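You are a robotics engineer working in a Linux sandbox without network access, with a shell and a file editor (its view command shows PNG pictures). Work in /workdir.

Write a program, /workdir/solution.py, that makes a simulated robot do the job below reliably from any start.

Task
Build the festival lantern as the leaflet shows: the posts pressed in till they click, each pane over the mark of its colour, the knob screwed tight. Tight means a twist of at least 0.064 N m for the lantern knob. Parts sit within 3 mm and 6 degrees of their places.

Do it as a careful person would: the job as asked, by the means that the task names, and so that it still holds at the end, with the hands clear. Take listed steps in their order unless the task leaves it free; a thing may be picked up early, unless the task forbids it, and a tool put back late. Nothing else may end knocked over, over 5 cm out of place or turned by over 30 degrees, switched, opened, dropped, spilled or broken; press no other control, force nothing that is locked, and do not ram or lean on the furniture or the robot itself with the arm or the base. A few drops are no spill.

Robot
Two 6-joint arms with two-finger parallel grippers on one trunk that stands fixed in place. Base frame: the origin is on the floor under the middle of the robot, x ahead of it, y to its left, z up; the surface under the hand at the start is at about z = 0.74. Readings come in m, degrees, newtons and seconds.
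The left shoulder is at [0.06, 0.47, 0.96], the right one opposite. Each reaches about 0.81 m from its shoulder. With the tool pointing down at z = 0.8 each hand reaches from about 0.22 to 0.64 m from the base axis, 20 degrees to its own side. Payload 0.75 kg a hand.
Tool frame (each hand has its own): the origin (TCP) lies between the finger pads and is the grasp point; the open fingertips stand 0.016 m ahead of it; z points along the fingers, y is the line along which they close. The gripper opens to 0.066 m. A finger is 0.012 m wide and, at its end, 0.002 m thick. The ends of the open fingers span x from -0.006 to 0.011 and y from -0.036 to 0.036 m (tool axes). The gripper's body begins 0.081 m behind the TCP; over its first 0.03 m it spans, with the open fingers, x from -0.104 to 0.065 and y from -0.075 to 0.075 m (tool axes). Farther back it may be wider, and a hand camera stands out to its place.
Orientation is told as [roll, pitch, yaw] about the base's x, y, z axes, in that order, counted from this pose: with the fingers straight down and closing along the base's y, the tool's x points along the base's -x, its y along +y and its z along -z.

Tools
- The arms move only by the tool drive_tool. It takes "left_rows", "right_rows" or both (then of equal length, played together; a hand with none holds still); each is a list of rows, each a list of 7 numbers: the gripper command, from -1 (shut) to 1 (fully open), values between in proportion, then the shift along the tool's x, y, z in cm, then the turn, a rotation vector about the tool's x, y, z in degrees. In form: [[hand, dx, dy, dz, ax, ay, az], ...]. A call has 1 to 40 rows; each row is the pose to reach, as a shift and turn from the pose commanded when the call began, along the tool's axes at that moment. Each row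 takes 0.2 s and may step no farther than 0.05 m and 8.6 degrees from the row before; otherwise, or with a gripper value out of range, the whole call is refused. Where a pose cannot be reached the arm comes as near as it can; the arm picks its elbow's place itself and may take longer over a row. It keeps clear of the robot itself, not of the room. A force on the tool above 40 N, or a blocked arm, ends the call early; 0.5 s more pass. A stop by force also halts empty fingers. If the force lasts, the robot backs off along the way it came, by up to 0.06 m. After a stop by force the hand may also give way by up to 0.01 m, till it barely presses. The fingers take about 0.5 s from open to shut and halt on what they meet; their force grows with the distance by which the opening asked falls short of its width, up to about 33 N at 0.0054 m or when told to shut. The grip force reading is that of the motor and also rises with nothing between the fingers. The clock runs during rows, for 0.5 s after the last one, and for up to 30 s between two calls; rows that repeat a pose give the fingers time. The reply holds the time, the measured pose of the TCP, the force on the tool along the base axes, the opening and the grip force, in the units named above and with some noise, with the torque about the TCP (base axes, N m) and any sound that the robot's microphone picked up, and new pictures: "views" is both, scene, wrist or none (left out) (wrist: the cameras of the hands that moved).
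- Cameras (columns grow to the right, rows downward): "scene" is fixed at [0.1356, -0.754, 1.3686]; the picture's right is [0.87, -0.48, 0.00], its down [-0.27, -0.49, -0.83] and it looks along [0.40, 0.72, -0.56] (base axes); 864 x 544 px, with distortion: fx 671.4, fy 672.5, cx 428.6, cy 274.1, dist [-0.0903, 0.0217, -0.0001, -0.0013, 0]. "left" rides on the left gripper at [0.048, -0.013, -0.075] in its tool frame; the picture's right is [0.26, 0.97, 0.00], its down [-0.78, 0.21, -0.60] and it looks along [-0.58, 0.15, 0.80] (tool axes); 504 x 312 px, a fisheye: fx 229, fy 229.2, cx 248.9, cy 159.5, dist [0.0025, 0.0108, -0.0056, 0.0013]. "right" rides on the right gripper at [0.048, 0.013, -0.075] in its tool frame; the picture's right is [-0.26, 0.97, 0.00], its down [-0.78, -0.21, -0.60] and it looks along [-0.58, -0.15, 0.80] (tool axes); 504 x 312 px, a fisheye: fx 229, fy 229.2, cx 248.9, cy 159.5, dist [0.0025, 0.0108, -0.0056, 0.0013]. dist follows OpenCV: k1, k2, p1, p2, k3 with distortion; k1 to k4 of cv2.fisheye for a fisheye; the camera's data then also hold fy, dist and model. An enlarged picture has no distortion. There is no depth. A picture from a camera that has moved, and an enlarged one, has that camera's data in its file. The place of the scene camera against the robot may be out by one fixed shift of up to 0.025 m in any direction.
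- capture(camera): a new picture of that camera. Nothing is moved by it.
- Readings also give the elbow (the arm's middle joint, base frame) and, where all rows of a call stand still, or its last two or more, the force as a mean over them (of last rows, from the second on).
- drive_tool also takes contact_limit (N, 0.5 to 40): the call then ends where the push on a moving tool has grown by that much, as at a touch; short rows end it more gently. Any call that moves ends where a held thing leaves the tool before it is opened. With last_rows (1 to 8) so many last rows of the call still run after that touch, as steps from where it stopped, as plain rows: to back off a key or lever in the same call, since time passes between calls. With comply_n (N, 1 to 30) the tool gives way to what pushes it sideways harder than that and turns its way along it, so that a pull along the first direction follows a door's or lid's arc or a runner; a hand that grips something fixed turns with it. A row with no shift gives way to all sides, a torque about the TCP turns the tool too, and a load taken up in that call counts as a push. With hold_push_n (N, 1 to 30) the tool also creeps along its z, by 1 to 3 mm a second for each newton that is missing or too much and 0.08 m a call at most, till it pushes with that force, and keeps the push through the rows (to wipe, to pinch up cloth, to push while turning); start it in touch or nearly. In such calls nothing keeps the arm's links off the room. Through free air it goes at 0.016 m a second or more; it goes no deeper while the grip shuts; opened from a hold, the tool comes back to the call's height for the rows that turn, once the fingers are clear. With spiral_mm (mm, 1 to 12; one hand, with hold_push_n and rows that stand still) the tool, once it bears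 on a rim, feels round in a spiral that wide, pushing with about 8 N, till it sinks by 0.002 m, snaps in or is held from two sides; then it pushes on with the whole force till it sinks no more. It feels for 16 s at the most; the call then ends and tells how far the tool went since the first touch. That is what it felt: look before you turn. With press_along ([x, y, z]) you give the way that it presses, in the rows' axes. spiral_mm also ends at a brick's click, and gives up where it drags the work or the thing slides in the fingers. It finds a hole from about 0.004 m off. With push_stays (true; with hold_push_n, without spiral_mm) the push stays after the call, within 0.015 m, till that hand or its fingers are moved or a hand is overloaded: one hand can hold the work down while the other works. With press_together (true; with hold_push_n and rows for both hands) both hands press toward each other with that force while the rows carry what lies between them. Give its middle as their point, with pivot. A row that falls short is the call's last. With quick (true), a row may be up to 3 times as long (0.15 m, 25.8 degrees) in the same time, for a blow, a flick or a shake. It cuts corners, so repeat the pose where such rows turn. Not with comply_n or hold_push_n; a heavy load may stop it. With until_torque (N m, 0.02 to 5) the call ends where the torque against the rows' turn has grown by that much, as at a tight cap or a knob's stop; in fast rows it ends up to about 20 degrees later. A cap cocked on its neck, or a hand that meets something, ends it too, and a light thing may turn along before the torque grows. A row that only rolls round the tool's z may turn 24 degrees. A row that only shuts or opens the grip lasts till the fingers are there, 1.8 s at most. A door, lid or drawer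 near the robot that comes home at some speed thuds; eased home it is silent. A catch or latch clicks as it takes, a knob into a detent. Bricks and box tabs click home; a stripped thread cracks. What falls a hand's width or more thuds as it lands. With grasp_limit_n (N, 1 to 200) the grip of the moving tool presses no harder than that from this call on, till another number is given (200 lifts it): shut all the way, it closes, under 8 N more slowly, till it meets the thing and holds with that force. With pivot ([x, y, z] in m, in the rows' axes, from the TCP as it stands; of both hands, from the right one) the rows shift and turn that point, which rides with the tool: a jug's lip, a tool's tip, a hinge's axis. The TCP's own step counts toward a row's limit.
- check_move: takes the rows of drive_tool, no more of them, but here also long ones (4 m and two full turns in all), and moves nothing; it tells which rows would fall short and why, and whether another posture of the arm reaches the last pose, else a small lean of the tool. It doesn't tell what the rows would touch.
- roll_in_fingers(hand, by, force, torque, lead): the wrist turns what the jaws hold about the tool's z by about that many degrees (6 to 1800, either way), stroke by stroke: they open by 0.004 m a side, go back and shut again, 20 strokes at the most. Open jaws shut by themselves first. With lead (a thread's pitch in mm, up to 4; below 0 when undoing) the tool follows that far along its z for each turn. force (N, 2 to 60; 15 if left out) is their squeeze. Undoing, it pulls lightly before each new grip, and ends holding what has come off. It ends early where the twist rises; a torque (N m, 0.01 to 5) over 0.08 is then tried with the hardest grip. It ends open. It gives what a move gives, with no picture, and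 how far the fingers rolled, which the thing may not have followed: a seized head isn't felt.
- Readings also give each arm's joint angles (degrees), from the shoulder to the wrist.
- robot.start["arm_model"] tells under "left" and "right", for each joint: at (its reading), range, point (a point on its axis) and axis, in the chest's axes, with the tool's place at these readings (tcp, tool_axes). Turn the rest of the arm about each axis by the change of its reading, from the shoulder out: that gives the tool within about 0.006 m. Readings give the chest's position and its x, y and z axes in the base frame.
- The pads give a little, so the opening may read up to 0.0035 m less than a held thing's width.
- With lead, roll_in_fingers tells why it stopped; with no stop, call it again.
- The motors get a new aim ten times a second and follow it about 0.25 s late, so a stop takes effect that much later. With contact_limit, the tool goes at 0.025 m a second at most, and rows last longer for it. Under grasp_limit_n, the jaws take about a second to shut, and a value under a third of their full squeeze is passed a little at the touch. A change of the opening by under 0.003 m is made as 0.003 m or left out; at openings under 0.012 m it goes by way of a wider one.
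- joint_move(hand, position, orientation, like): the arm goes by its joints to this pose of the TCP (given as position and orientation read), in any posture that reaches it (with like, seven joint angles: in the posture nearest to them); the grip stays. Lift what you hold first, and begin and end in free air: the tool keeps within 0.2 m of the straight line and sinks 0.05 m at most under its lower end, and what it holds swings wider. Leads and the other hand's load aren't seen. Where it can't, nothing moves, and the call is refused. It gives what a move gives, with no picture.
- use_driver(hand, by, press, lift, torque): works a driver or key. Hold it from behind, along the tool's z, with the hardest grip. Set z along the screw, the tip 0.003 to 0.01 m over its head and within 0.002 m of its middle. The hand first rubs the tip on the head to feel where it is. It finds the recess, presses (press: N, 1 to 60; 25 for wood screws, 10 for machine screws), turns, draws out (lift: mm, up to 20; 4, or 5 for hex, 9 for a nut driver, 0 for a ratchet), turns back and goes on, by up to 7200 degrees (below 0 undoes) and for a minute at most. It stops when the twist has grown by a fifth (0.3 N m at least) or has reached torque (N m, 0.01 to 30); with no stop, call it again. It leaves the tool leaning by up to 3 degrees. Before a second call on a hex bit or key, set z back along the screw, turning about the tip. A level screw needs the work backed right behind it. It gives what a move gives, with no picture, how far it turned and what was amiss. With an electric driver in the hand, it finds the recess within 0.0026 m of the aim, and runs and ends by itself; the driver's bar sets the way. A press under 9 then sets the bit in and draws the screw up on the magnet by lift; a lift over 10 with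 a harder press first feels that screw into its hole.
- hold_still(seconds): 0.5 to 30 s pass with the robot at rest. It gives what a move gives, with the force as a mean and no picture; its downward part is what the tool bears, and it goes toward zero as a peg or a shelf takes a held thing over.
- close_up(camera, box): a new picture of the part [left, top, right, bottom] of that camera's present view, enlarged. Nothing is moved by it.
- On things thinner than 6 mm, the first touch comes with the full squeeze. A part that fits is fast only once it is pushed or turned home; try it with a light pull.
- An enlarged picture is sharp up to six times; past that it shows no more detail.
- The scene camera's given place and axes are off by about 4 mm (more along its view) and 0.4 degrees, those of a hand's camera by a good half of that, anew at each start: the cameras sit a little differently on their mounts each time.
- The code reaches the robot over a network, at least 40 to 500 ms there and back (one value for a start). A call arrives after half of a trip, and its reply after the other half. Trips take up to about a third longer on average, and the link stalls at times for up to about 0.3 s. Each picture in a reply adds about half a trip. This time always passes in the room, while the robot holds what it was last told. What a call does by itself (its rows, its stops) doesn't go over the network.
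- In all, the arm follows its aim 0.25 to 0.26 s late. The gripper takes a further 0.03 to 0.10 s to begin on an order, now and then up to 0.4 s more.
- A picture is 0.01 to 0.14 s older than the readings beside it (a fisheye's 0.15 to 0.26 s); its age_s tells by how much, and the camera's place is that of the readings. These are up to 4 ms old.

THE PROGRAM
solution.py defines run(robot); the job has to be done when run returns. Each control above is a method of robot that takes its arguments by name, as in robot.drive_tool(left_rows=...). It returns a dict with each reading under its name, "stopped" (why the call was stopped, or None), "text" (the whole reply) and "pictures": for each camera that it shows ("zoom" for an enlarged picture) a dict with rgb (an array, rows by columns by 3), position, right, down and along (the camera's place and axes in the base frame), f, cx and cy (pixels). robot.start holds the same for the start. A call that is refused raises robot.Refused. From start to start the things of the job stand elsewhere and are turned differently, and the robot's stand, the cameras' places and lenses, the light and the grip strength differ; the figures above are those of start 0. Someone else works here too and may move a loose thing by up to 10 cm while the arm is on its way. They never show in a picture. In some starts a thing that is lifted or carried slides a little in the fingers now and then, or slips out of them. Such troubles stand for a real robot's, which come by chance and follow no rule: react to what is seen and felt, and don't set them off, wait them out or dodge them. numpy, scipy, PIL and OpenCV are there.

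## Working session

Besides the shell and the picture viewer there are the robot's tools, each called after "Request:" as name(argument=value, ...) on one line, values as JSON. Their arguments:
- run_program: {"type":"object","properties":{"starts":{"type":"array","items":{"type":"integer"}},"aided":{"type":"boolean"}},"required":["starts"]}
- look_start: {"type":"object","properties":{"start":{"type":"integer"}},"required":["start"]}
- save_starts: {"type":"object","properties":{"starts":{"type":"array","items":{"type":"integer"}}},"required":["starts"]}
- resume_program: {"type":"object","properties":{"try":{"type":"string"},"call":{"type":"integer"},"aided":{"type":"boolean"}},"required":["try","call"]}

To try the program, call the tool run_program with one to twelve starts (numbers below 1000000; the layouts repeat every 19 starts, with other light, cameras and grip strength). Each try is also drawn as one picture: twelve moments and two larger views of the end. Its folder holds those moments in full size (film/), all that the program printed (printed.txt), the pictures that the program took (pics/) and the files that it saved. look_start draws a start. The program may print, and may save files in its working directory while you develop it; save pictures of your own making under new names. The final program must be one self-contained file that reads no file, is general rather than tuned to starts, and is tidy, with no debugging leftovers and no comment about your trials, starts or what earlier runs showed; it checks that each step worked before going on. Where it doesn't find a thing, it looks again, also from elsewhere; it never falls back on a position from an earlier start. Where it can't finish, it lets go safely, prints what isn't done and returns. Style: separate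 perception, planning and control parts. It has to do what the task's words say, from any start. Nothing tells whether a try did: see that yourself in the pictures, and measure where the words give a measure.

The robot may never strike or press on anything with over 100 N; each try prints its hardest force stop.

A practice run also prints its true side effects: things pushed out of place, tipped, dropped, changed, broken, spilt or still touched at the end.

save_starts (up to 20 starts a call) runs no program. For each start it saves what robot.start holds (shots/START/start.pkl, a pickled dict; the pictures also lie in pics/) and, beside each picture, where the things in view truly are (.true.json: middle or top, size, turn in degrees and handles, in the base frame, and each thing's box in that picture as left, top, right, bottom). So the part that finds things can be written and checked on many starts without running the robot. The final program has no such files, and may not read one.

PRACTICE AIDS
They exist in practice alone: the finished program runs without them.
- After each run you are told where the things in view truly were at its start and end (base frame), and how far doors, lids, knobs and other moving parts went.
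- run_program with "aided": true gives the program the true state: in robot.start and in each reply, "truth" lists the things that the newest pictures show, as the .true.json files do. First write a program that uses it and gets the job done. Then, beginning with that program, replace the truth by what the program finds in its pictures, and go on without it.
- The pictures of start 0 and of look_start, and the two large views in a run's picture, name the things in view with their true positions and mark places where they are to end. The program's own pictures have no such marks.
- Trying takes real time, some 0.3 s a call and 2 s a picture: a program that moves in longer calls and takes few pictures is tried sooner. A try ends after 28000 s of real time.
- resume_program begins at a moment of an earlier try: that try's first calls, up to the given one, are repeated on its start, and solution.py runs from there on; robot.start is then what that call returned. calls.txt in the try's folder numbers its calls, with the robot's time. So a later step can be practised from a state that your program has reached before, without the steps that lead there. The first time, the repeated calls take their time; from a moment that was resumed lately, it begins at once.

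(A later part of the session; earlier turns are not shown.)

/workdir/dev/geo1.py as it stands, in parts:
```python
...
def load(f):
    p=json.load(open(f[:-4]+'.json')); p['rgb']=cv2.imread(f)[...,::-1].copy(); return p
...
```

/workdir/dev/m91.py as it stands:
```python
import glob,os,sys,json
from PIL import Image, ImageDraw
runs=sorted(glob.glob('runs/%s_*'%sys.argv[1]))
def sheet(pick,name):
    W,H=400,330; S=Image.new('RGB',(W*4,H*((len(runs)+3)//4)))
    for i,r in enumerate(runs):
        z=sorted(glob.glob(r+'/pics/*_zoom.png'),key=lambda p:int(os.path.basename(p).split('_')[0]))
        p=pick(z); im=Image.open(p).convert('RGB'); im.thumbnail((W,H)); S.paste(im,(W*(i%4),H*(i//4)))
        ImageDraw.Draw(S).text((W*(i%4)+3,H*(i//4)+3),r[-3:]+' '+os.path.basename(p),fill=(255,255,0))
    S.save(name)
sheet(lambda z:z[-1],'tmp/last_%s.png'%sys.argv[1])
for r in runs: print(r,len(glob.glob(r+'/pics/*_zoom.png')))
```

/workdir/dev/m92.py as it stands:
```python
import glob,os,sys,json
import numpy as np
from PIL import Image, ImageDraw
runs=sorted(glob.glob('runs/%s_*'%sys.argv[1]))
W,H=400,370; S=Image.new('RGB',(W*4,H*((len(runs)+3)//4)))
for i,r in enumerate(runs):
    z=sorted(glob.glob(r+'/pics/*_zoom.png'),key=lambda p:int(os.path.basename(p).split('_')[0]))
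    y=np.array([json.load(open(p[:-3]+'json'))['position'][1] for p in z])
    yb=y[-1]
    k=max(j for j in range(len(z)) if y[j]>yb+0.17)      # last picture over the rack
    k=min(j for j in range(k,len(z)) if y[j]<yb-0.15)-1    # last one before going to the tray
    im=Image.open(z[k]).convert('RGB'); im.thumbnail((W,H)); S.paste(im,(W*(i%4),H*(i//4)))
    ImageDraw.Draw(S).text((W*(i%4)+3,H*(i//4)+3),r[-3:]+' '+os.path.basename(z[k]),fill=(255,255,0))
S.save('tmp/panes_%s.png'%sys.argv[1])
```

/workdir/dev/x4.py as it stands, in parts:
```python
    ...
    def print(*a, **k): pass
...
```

View /workdir/tmp/panes_056.png

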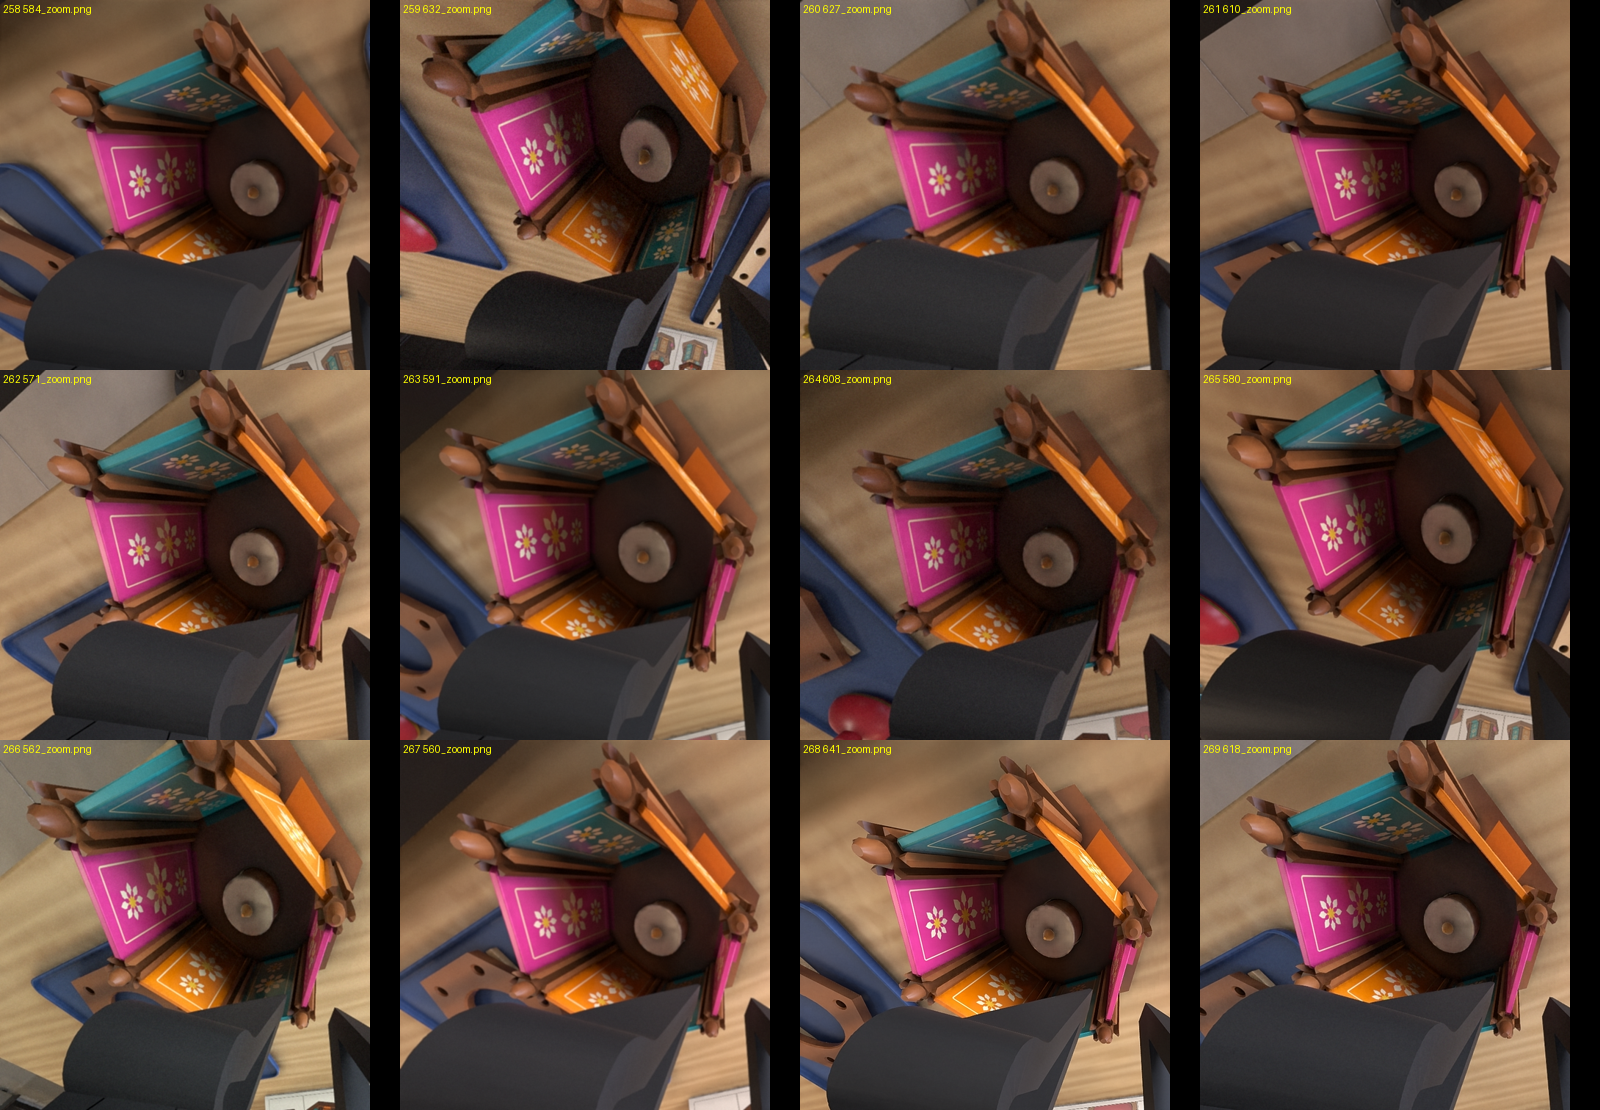

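Request:
run_program(starts=[270,271,272,273,274,275,276])

```text
start 270: the program ran to its end; ended at 1196 s after 700 calls; force stops 0; side effects: none; picture: runs/057_start270/film.png
truly, at the start (base frame, m): lantern base middle [0.314, 0.054, 0.751], turned -107.0 degrees; electric candle middle [0.535, -0.259, 0.769], turned 61.0 degrees; pink lantern pane middle [0.364, 0.379, 0.796], turned -94.0 degrees; orange lantern pane middle [0.226, 0.39, 0.796], turned -94.0 degrees; teal lantern pane middle [0.41, 0.376, 0.796], turned -94.0 degrees; pink lantern pane middle [0.456, 0.372, 0.796], turned -94.0 degrees; orange lantern pane middle [0.318, 0.383, 0.796], turned -94.0 degrees; teal lantern pane middle [0.272, 0.386, 0.796], turned -94.0 degrees; lantern crown ring middle [0.262, -0.24, 0.757], turned -90.0 degrees; lantern dome middle [0.398, -0.24, 0.776], turned -90.0 degrees; lantern post middle [0.217, 0.27, 0.81], turned -94.0 degrees; lantern post middle [0.263, 0.266, 0.81], turned -94.0 degrees; lantern post middle [0.309, 0.263, 0.81], turned -94.0 degrees; lantern post middle [0.355, 0.259, 0.81], turned -94.0 degrees; lantern post middle [0.401, 0.256, 0.81], turned -94.0 degrees; lantern post middle [0.447, 0.252, 0.81], turned -94.0 degrees
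truly, at the end (base frame, m): lantern base middle [0.292, -0.006, 0.751], turned 23.0 degrees; pink lantern pane middle [0.26, -0.049, 0.814], turned 144.0 degrees; orange lantern pane middle [0.313, -0.056, 0.814], turned -157.0 degrees; teal lantern pane middle [0.239, 0.001, 0.814], turned -97.0 degrees; pink lantern pane middle [0.324, 0.037, 0.814], turned -37.0 degrees; orange lantern pane middle [0.271, 0.044, 0.814], turned 23.0 degrees; teal lantern pane middle [0.345, -0.013, 0.814], turned 83.0 degrees; lantern crown ring middle [0.292, -0.007, 0.873], turned -97.0 degrees; lantern dome middle [0.291, -0.008, 0.904], turned -74.0 degrees; lantern post middle [0.242, 0.031, 0.813], turned 23.0 degrees; lantern post middle [0.3, 0.056, 0.813], turned 24.0 degrees; lantern post middle [0.235, -0.03, 0.813], turned 22.0 degrees; lantern post middle [0.349, 0.018, 0.813], turned 24.0 degrees; lantern post middle [0.285, -0.068, 0.813], turned 22.0 degrees; lantern post middle [0.342, -0.043, 0.813], turned 23.0 degrees; lantern knob middle [0.291, -0.008, 0.938], turned -24.0 degrees
The lantern is built and its knob is tight.

start 271: the program ran to its end; ended at 1389 s after 689 calls; force stops 0; side effects: none; picture: runs/057_start271/film.png
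truly, at the start (base frame, m): lantern base middle [0.35, -0.199, 0.751], turned -19.0 degrees; electric candle middle [0.64, -0.401, 0.769], turned -81.0 degrees; pink lantern pane middle [0.405, 0.183, 0.796], turned -88.0 degrees; orange lantern pane middle [0.267, 0.178, 0.796], turned -88.0 degrees; teal lantern pane middle [0.451, 0.185, 0.796], turned -88.0 degrees; pink lantern pane middle [0.497, 0.186, 0.796], turned -88.0 degrees; orange lantern pane middle [0.359, 0.181, 0.796], turned -88.0 degrees; teal lantern pane middle [0.313, 0.18, 0.796], turned -88.0 degrees; lantern crown ring middle [0.312, -0.44, 0.757], turned -90.0 degrees; lantern dome middle [0.448, -0.44, 0.776], turned -90.0 degrees; lantern post middle [0.271, 0.058, 0.81], turned -88.0 degrees; lantern post middle [0.317, 0.06, 0.81], turned -88.0 degrees; lantern post middle [0.363, 0.061, 0.81], turned -88.0 degrees; lantern post middle [0.409, 0.063, 0.81], turned -88.0 degrees; lantern post middle [0.455, 0.065, 0.81], turned -88.0 degrees; lantern post middle [0.501, 0.066, 0.81], turned -88.0 degrees
truly, at the end (base frame, m): lantern base middle [0.288, -0.077, 0.751], turned -125.0 degrees; pink lantern pane middle [0.284, -0.131, 0.814], turned 174.0 degrees; orange lantern pane middle [0.333, -0.108, 0.814], turned 55.0 degrees; teal lantern pane middle [0.24, -0.1, 0.814], turned -65.0 degrees; pink lantern pane middle [0.293, -0.023, 0.814], turned -6.0 degrees; orange lantern pane middle [0.245, -0.046, 0.814], turned -126.0 degrees; teal lantern pane middle [0.337, -0.055, 0.814], turned 114.0 degrees; lantern crown ring middle [0.288, -0.078, 0.873], turned -65.0 degrees; lantern dome middle [0.288, -0.077, 0.904], turned -52.0 degrees; lantern post middle [0.263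, -0.021, 0.813], turned -5.0 degrees; lantern post middle [0.227, -0.071, 0.813], turned 115.0 degrees; lantern post middle [0.324, -0.027, 0.813], turned 56.0 degrees; lantern post middle [0.253, -0.128, 0.813], turned 55.0 degrees; lantern post middle [0.35, -0.083, 0.813], turned -6.0 degrees; lantern post middle [0.314, -0.134, 0.813], turned 115.0 degrees; lantern knob middle [0.288, -0.077, 0.938], turned -34.0 degrees
The lantern is built and its knob is tight.

start 272: the program ran to its end; ended at 1155 s after 726 calls; force stops 0; side effects: none; picture: runs/057_start272/film.png
truly, at the start (base frame, m): lantern base middle [0.387, -0.153, 0.751], turned 13.0 degrees; electric candle middle [0.604, -0.514, 0.769], turned -167.0 degrees; pink lantern pane middle [0.4, 0.188, 0.796], turned -85.0 degrees; orange lantern pane middle [0.263, 0.175, 0.796], turned -85.0 degrees; teal lantern pane middle [0.446, 0.193, 0.796], turned -85.0 degrees; pink lantern pane middle [0.492, 0.197, 0.796], turned -85.0 degrees; orange lantern pane middle [0.354, 0.184, 0.796], turned -85.0 degrees; teal lantern pane middle [0.309, 0.18, 0.796], turned -85.0 degrees; lantern crown ring middle [0.312, -0.44, 0.757], turned -90.0 degrees; lantern dome middle [0.448, -0.44, 0.776], turned -90.0 degrees; lantern post middle [0.274, 0.056, 0.81], turned -85.0 degrees; lantern post middle [0.32, 0.06, 0.81], turned -85.0 degrees; lantern post middle [0.366, 0.064, 0.81], turned -85.0 degrees; lantern post middle [0.411, 0.069, 0.81], turned -85.0 degrees; lantern post middle [0.457, 0.073, 0.81], turned -85.0 degrees; lantern post middle [0.503, 0.077, 0.81], turned -85.0 degrees
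truly, at the end (base frame, m): lantern base middle [0.292, -0.08, 0.751], turned -124.0 degrees; pink lantern pane middle [0.288, -0.133, 0.814], turned 175.0 degrees; orange lantern pane middle [0.337, -0.11, 0.814], turned 56.0 degrees; teal lantern pane middle [0.244, -0.102, 0.814], turned -64.0 degrees; pink lantern pane middle [0.296, -0.026, 0.814], turned -5.0 degrees; orange lantern pane middle [0.248, -0.049, 0.814], turned -125.0 degrees; teal lantern pane middle [0.341, -0.056, 0.814], turned 115.0 degrees; lantern crown ring middle [0.292, -0.08, 0.873], turned -65.0 degrees; lantern dome middle [0.291, -0.082, 0.904], turned -173.0 degrees; lantern post middle [0.265, -0.024, 0.813], turned -64.0 degrees; lantern post middle [0.23, -0.075, 0.813], turned 115.0 degrees; lantern post middle [0.354, -0.084, 0.813], turned -4.0 degrees; lantern post middle [0.257, -0.131, 0.813], turned 55.0 degrees; lantern post middle [0.319, -0.135, 0.813], turned 114.0 degrees; lantern knob middle [0.291, -0.082, 0.938], turned -107.0 degrees; blue roof tray middle [0.365, -0.44, 0.746], turned -90.0 degrees
Setback at a pane: the pane is not where it was. Trying again.
The lantern is built and its knob is tight.

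start 273: the program ran to its end; ended at 1098 s after 700 calls; force stops 0; side effects: none; picture: runs/057_start273/film.png
truly, at the start (base frame, m): lantern base middle [0.289, -0.085, 0.751], turned -21.0 degrees; electric candle middle [0.541, -0.349, 0.769], turned -47.0 degrees; pink lantern pane middle [0.363, 0.277, 0.796], turned -92.0 degrees; orange lantern pane middle [0.225, 0.282, 0.796], turned -92.0 degrees; teal lantern pane middle [0.408, 0.275, 0.796], turned -92.0 degrees; pink lantern pane middle [0.454, 0.273, 0.796], turned -92.0 degrees; orange lantern pane middle [0.317, 0.278, 0.796], turned -92.0 degrees; teal lantern pane middle [0.271, 0.28, 0.796], turned -92.0 degrees; lantern crown ring middle [0.262, -0.34, 0.757], turned -90.0 degrees; lantern dome middle [0.398, -0.34, 0.776], turned -90.0 degrees; lantern post middle [0.22, 0.162, 0.81], turned -92.0 degrees; lantern post middle [0.266, 0.16, 0.81], turned -92.0 degrees; lantern post middle [0.312, 0.159, 0.81], turned -92.0 degrees; lantern post middle [0.358, 0.157, 0.81], turned -92.0 degrees; lantern post middle [0.404, 0.155, 0.81], turned -92.0 degrees; lantern post middle [0.45, 0.153, 0.81], turned -92.0 degrees
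truly, at the end (base frame, m): lantern base middle [0.286, -0.029, 0.751], turned -159.0 degrees; pink lantern pane middle [0.252, -0.07, 0.814], turned 140.0 degrees; orange lantern pane middle [0.305, -0.079, 0.814], turned -159.0 degrees; teal lantern pane middle [0.233, -0.02, 0.814], turned -99.0 degrees; pink lantern pane middle [0.32, 0.013, 0.814], turned -39.0 degrees; orange lantern pane middle [0.266, 0.021, 0.814], turned 20.0 degrees; teal lantern pane middle [0.339, -0.037, 0.814], turned 81.0 degrees; lantern crown ring middle [0.286, -0.029, 0.873], turned -39.0 degrees; lantern dome middle [0.286, -0.031, 0.904], turned -165.0 degrees; lantern post middle [0.296, 0.032, 0.813], turned 22.0 degrees; lantern post middle [0.238, 0.01, 0.813], turned 22.0 degrees; lantern post middle [0.344, -0.007, 0.813], turned 21.0 degrees; lantern post middle [0.228, -0.051, 0.813], turned 21.0 degrees; lantern post middle [0.334, -0.068, 0.813], turned 21.0 degrees; lantern post middle [0.276, -0.09, 0.813], turned 80.0 degrees; lantern knob middle [0.286, -0.031, 0.938], turned 103.0 degrees
Setback at drawing the base near: the lantern did not follow the hand. Trying again.
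The lantern is built and its knob is tight.

start 274: the program ran to its end; ended at 1522 s after 742 calls; force stops 0; side effects: none; picture: runs/057_start274/film.png
truly, at the start (base frame, m): lantern base middle [0.404, 0.092, 0.751], turned 29.0 degrees; electric candle middle [0.666, -0.153, 0.769], turned -180.0 degrees; pink lantern pane middle [0.45, 0.416, 0.796], turned -89.0 degrees; orange lantern pane middle [0.312, 0.414, 0.796], turned -89.0 degrees; teal lantern pane middle [0.496, 0.417, 0.796], turned -89.0 degrees; pink lantern pane middle [0.542, 0.418, 0.796], turned -89.0 degrees; orange lantern pane middle [0.404, 0.416, 0.796], turned -89.0 degrees; teal lantern pane middle [0.358, 0.415, 0.796], turned -89.0 degrees; lantern crown ring middle [0.362, -0.19, 0.757], turned -90.0 degrees; lantern dome middle [0.376, -0.371, 0.772], turned -40.0 degrees; lantern post middle [0.314, 0.294, 0.81], turned -89.0 degrees; lantern post middle [0.36, 0.295, 0.81], turned -89.0 degrees; lantern post middle [0.406, 0.296, 0.81], turned -89.0 degrees; lantern post middle [0.452, 0.297, 0.81], turned -89.0 degrees; lantern post middle [0.498, 0.297, 0.81], turned -89.0 degrees; lantern post middle [0.544, 0.298, 0.81], turned -89.0 degrees
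truly, at the end (base frame, m): lantern base middle [0.293, 0.025, 0.751], turned -157.0 degrees; electric candle middle [0.293, 0.024, 0.783], turned 123.0 degrees; pink lantern pane middle [0.261, -0.018, 0.814], turned 144.0 degrees; orange lantern pane middle [0.313, -0.025, 0.814], turned -157.0 degrees; teal lantern pane middle [0.239, 0.032, 0.814], turned -97.0 degrees; pink lantern pane middle [0.325, 0.067, 0.814], turned -37.0 degrees; orange lantern pane middle [0.272, 0.074, 0.814], turned 23.0 degrees; teal lantern pane middle [0.346, 0.017, 0.814], turned 83.0 degrees; lantern crown ring middle [0.292, 0.025, 0.873], turned -37.0 degrees; lantern dome middle [0.292, 0.026, 0.904], turned -17.0 degrees; lantern post middle [0.244, 0.062, 0.813], turned 22.0 degrees; lantern post middle [0.301, 0.086, 0.813], turned 24.0 degrees; lantern post middle [0.236, 0.001, 0.813], turned 22.0 degrees; lantern post middle [0.35, 0.048, 0.813], turned 23.0 degrees; lantern post middle [0.285, -0.037, 0.813], turned 21.0 degrees; lantern post middle [0.342, -0.013, 0.813], turned 83.0 degrees
The lantern is built and its knob is tight.

start 275: the program ran to its end; ended at 1257 s after 708 calls; force stops 0; side effects: none; picture: runs/057_start275/film.png
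truly, at the start (base frame, m): lantern base middle [0.282, -0.071, 0.751], turned 20.0 degrees; electric candle middle [0.483, -0.266, 0.769], turned 124.0 degrees; pink lantern pane middle [0.361, 0.22, 0.796], turned -92.0 degrees; orange lantern pane middle [0.223, 0.225, 0.796], turned -92.0 degrees; teal lantern pane middle [0.407, 0.218, 0.796], turned -92.0 degrees; pink lantern pane middle [0.453, 0.216, 0.796], turned -92.0 degrees; orange lantern pane middle [0.315, 0.222, 0.796], turned -92.0 degrees; teal lantern pane middle [0.269, 0.224, 0.796], turned -92.0 degrees; lantern crown ring middle [0.262, -0.39, 0.757], turned -90.0 degrees; lantern dome middle [0.398, -0.39, 0.776], turned -90.0 degrees; lantern post middle [0.218, 0.105, 0.81], turned -92.0 degrees; lantern post middle [0.264, 0.104, 0.81], turned -92.0 degrees; lantern post middle [0.31, 0.102, 0.81], turned -92.0 degrees; lantern post middle [0.356, 0.1, 0.81], turned -92.0 degrees; lantern post middle [0.402, 0.098, 0.81], turned -92.0 degrees; lantern post middle [0.448, 0.096, 0.81], turned -92.0 degrees
truly, at the end (base frame, m): lantern base middle [0.289, -0.046, 0.751], turned -160.0 degrees; electric candle middle [0.289, -0.046, 0.783], turned -14.0 degrees; pink lantern pane middle [0.254, -0.087, 0.814], turned 140.0 degrees; orange lantern pane middle [0.307, -0.097, 0.814], turned -159.0 degrees; teal lantern pane middle [0.235, -0.037, 0.814], turned -100.0 degrees; pink lantern pane middle [0.323, -0.004, 0.814], turned -40.0 degrees; orange lantern pane middle [0.27, 0.004, 0.814], turned 20.0 degrees; teal lantern pane middle [0.342, -0.055, 0.814], turned 81.0 degrees; lantern crown ring middle [0.289, -0.047, 0.873], turned -40.0 degrees; lantern dome middle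 [0.289, -0.047, 0.904], turned -58.0 degrees; lantern post middle [0.241, -0.006, 0.813], turned 21.0 degrees; lantern post middle [0.299, 0.015, 0.813], turned 21.0 degrees; lantern post middle [0.231, -0.068, 0.813], turned 21.0 degrees; lantern post middle [0.347, -0.024, 0.813], turned 20.0 degrees; lantern post middle [0.278, -0.107, 0.813], turned 20.0 degrees; lantern post middle [0.337, -0.086, 0.813], turned 80.0 degrees
Setback at the knob: the knob is not where it was. Trying again.
The lantern is built and its knob is tight.

start 276: the program ran to its end; ended at 1123 s after 737 calls; force stops 0; side effects: none; picture: runs/057_start276/film.png
truly, at the start (base frame, m): lantern base middle [0.301, -0.003, 0.751], turned -170.0 degrees; electric candle middle [0.536, -0.252, 0.769], turned 10.0 degrees; pink lantern pane middle [0.404, 0.312, 0.796], turned -92.0 degrees; orange lantern pane middle [0.266, 0.317, 0.796], turned -92.0 degrees; teal lantern pane middle [0.45, 0.31, 0.796], turned -92.0 degrees; pink lantern pane middle [0.495, 0.308, 0.796], turned -92.0 degrees; orange lantern pane middle [0.358, 0.314, 0.796], turned -92.0 degrees; teal lantern pane middle [0.312, 0.315, 0.796], turned -92.0 degrees; lantern crown ring middle [0.312, -0.29, 0.757], turned -90.0 degrees; lantern dome middle [0.456, -0.365, 0.777], turned 155.0 degrees; lantern post middle [0.261, 0.197, 0.81], turned -92.0 degrees; lantern post middle [0.307, 0.195, 0.81], turned -92.0 degrees; lantern post middle [0.353, 0.194, 0.81], turned -92.0 degrees; lantern post middle [0.399, 0.192, 0.81], turned -92.0 degrees; lantern post middle [0.445, 0.19, 0.81], turned -92.0 degrees; lantern post middle [0.491, 0.188, 0.81], turned -92.0 degrees
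truly, at the end (base frame, m): lantern base middle [0.3, -0.01, 0.751], turned 21.0 degrees; pink lantern pane middle [0.267, -0.052, 0.814], turned 142.0 degrees; orange lantern pane middle [0.319, -0.06, 0.814], turned -159.0 degrees; teal lantern pane middle [0.246, -0.002, 0.814], turned -99.0 degrees; pink lantern pane middle [0.333, 0.033, 0.814], turned -39.0 degrees; orange lantern pane middle [0.28, 0.04, 0.814], turned 21.0 degrees; teal lantern pane middle [0.353, -0.018, 0.814], turned 81.0 degrees; lantern crown ring middle [0.3, -0.01, 0.873], turned -39.0 degrees; lantern dome middle [0.3, -0.01, 0.904], turned 70.0 degrees; lantern post middle [0.251, 0.029, 0.813], turned 21.0 degrees; lantern post middle [0.309, 0.052, 0.813], turned 21.0 degrees; lantern post middle [0.242, -0.032, 0.813], turned 21.0 degrees; lantern post middle [0.358, 0.013, 0.813], turned 21.0 degrees; lantern post middle [0.29, -0.071, 0.813], turned 21.0 degrees; lantern post middle [0.348, -0.048, 0.813], turned 82.0 degrees; lantern knob middle [0.3, -0.01, 0.938], turned -180.0 degrees
The lantern is built and its knob is tight.
```

```bash
cd /workdir; cmp solution.py dev/final_056.py && cmp solution.py runs/057_start276/solution.py && echo same; python3 dev/m91.py 057; python3 dev/m92.py 057
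```

```text
same
runs/057_start270 158
runs/057_start271 147
runs/057_start272 160
runs/057_start273 154
runs/057_start274 161
runs/057_start275 160
runs/057_start276 163
```

View /workdir/tmp/last_057.png

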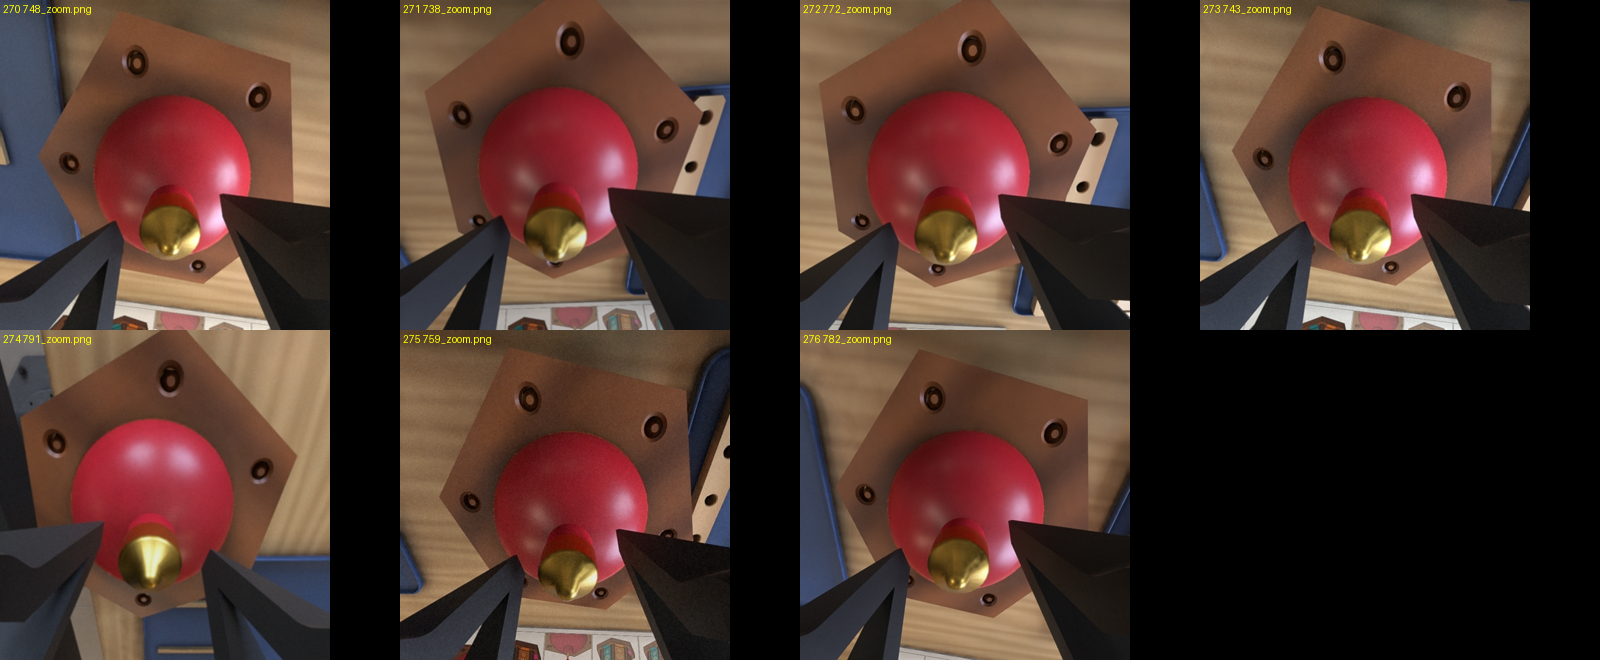

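View /workdir/tmp/panes_057.png

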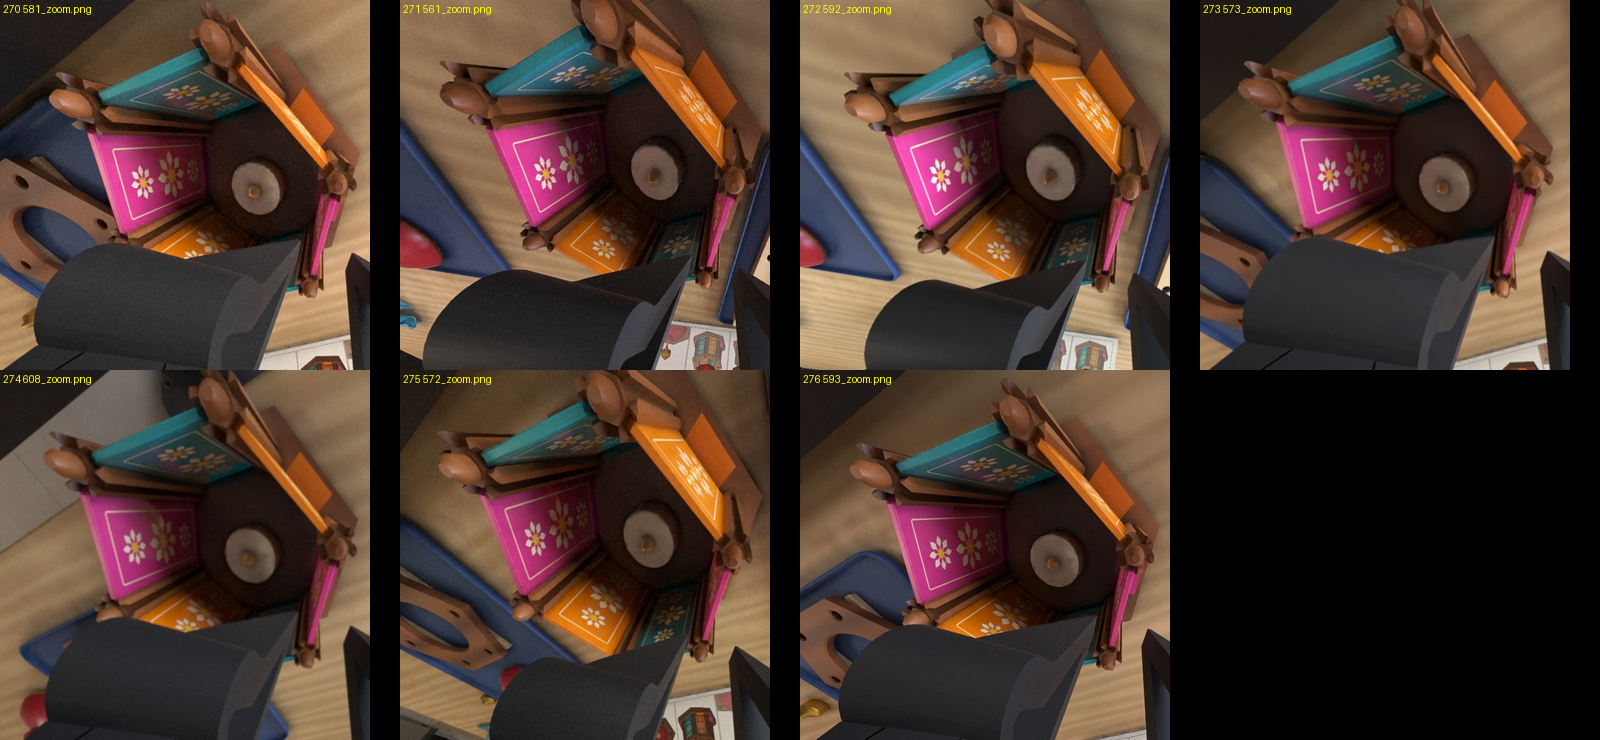

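```bash
cd /workdir; grep -nEi "truth|open\(|pickle|debug|trial|todo|earlier run|start [0-9]|imwrite|\.save" solution.py; grep -n "^import\|^from\|print(" solution.py; grep -c . solution.py
cat > dev/m93.py <<'E'
import glob,os,sys,json
from PIL import Image, ImageDraw
def pics(r): return sorted(glob.glob(r+'/pics/*.png'),key=lambda p:int(os.path.basename(p).split('_')[0]))
for r in ('runs/056_start258','runs/056_start260','runs/056_start268','runs/057_start272','runs/057_start273','runs/057_start275'):
    print(r[-3:],' '.join(os.path.basename(p)[:-4].replace('_right','R').replace('_left','L').replace('_scene','S') for p in pics(r) if 'zoom' not in p))
r='runs/057_start272'; z=pics(r)
for p in z:
    n=int(os.path.basename(p).split('_')[0]); d=json.load(open(p[:-3]+'json'))
    if 330<n<600 and d['position'][2]>1.04: print(n,d['position'])
E
python3 dev/m93.py
```

```text
14:import contextlib
15:import functools
16:import itertools
18:import cv2
19:import numpy as np
20:from scipy.optimize import least_squares
21:from scipy.spatial import ConvexHull
22:from scipy.spatial.transform import Rotation
2521:                print(f"Setback at {self.steps[0][0]}: {upset}. Trying again.")
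2559:        print(f"Stopped at {job.steps[0][0]}: {trouble}.")
2560:        print("Not done:", ", ".join(name for name, _ in job.steps))
2563:        print("The lantern is built and its knob is tight.")
2125
258 000S 000L 000R 005R 007R 012R 015R 020R 024R 029L 034L 038L 042L 045L 049L 061R 075R
260 000S 000L 000R 004R 007R 011R 014R 018R 022R 027L 031L 034L 038L 042L 045L 056R 064R 086L
268 000S 000L 000R 004R 007R 011R 014R 019R 022R 028L 032L 035L 039L 043L 047L 058R 066R 111R 114R 117R 121R 133R 135R 147R 151R
272 000S 000L 000R 005R 007R 011R 014R 019R 022R 028L 032L 036L 040L 043L 047L 057R 065R 414L
273 000S 000L 000R 004R 007R 011R 014R 018R 022R 027L 031L 034L 038L 042L 045L 057R 083R
275 000S 000L 000R 005R 007R 010R 014R 017R 021R 025R 030L 035L 039L 043L 047L 050L 063R 629R 632R
390 [0.2789, 0.0088, 1.0502]
391 [0.2789, 0.0088, 1.0502]
414 [0.2825, 0.2145, 1.1096]
415 [0.2825, 0.2145, 1.1096]
417 [0.2895, 0.2069, 1.118]
431 [0.2124, -0.0446, 1.0432]
432 [0.2124, -0.0443, 1.0425]
462 [0.2425, -0.0315, 1.0507]
463 [0.2425, -0.0315, 1.0507]
523 [0.2708, 0.0082, 1.0586]
524 [0.2708, 0.0082, 1.0586]
550 [0.2061, -0.0408, 1.0474]
551 [0.2061, -0.0409, 1.0473]
576 [0.2397, -0.0282, 1.063]
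577 [0.2397, -0.0282, 1.0627]
```

View /workdir/runs/057_start272/film.png

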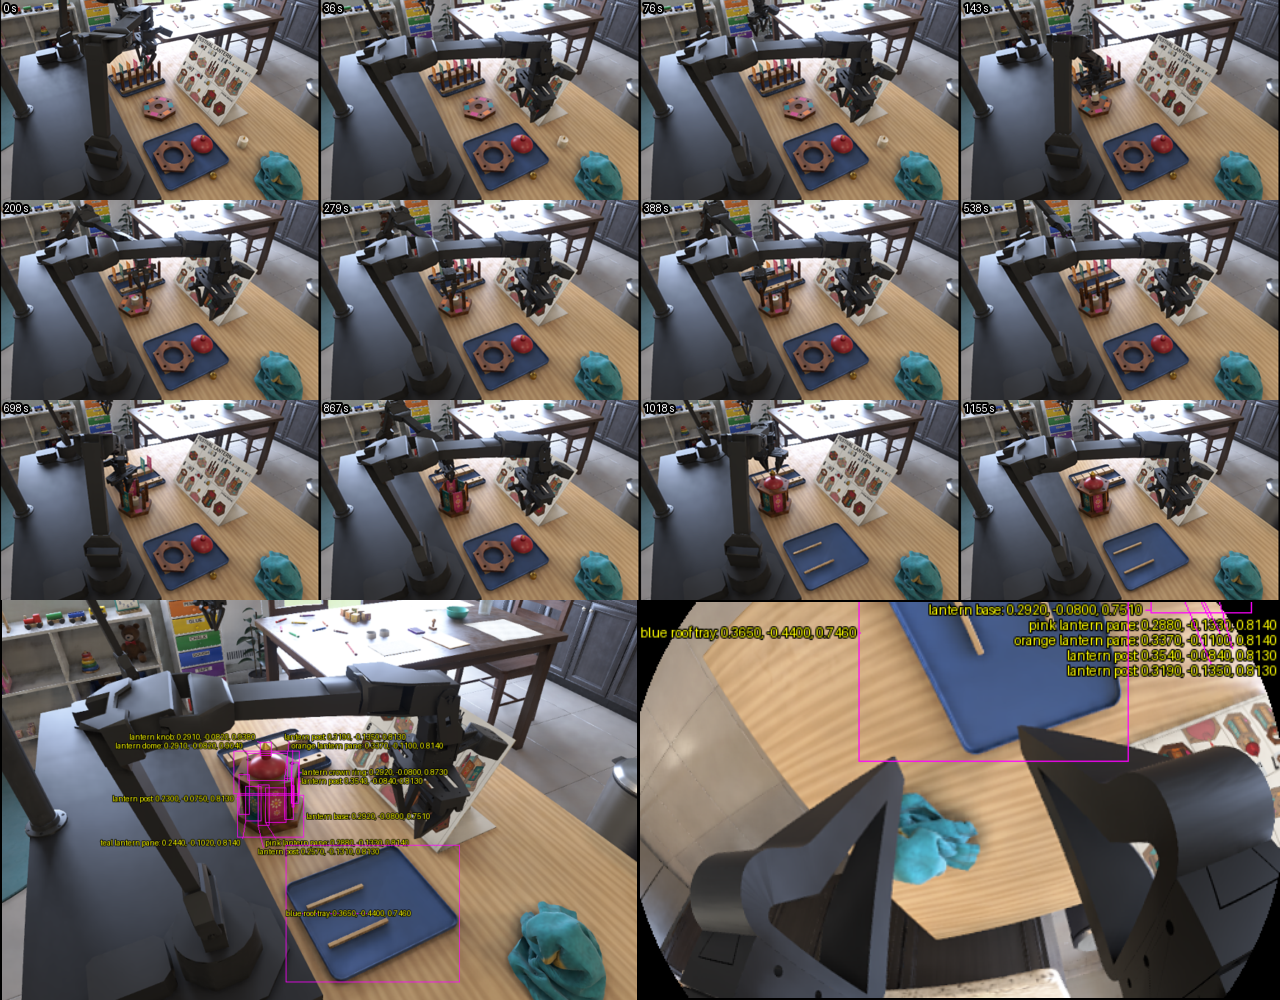

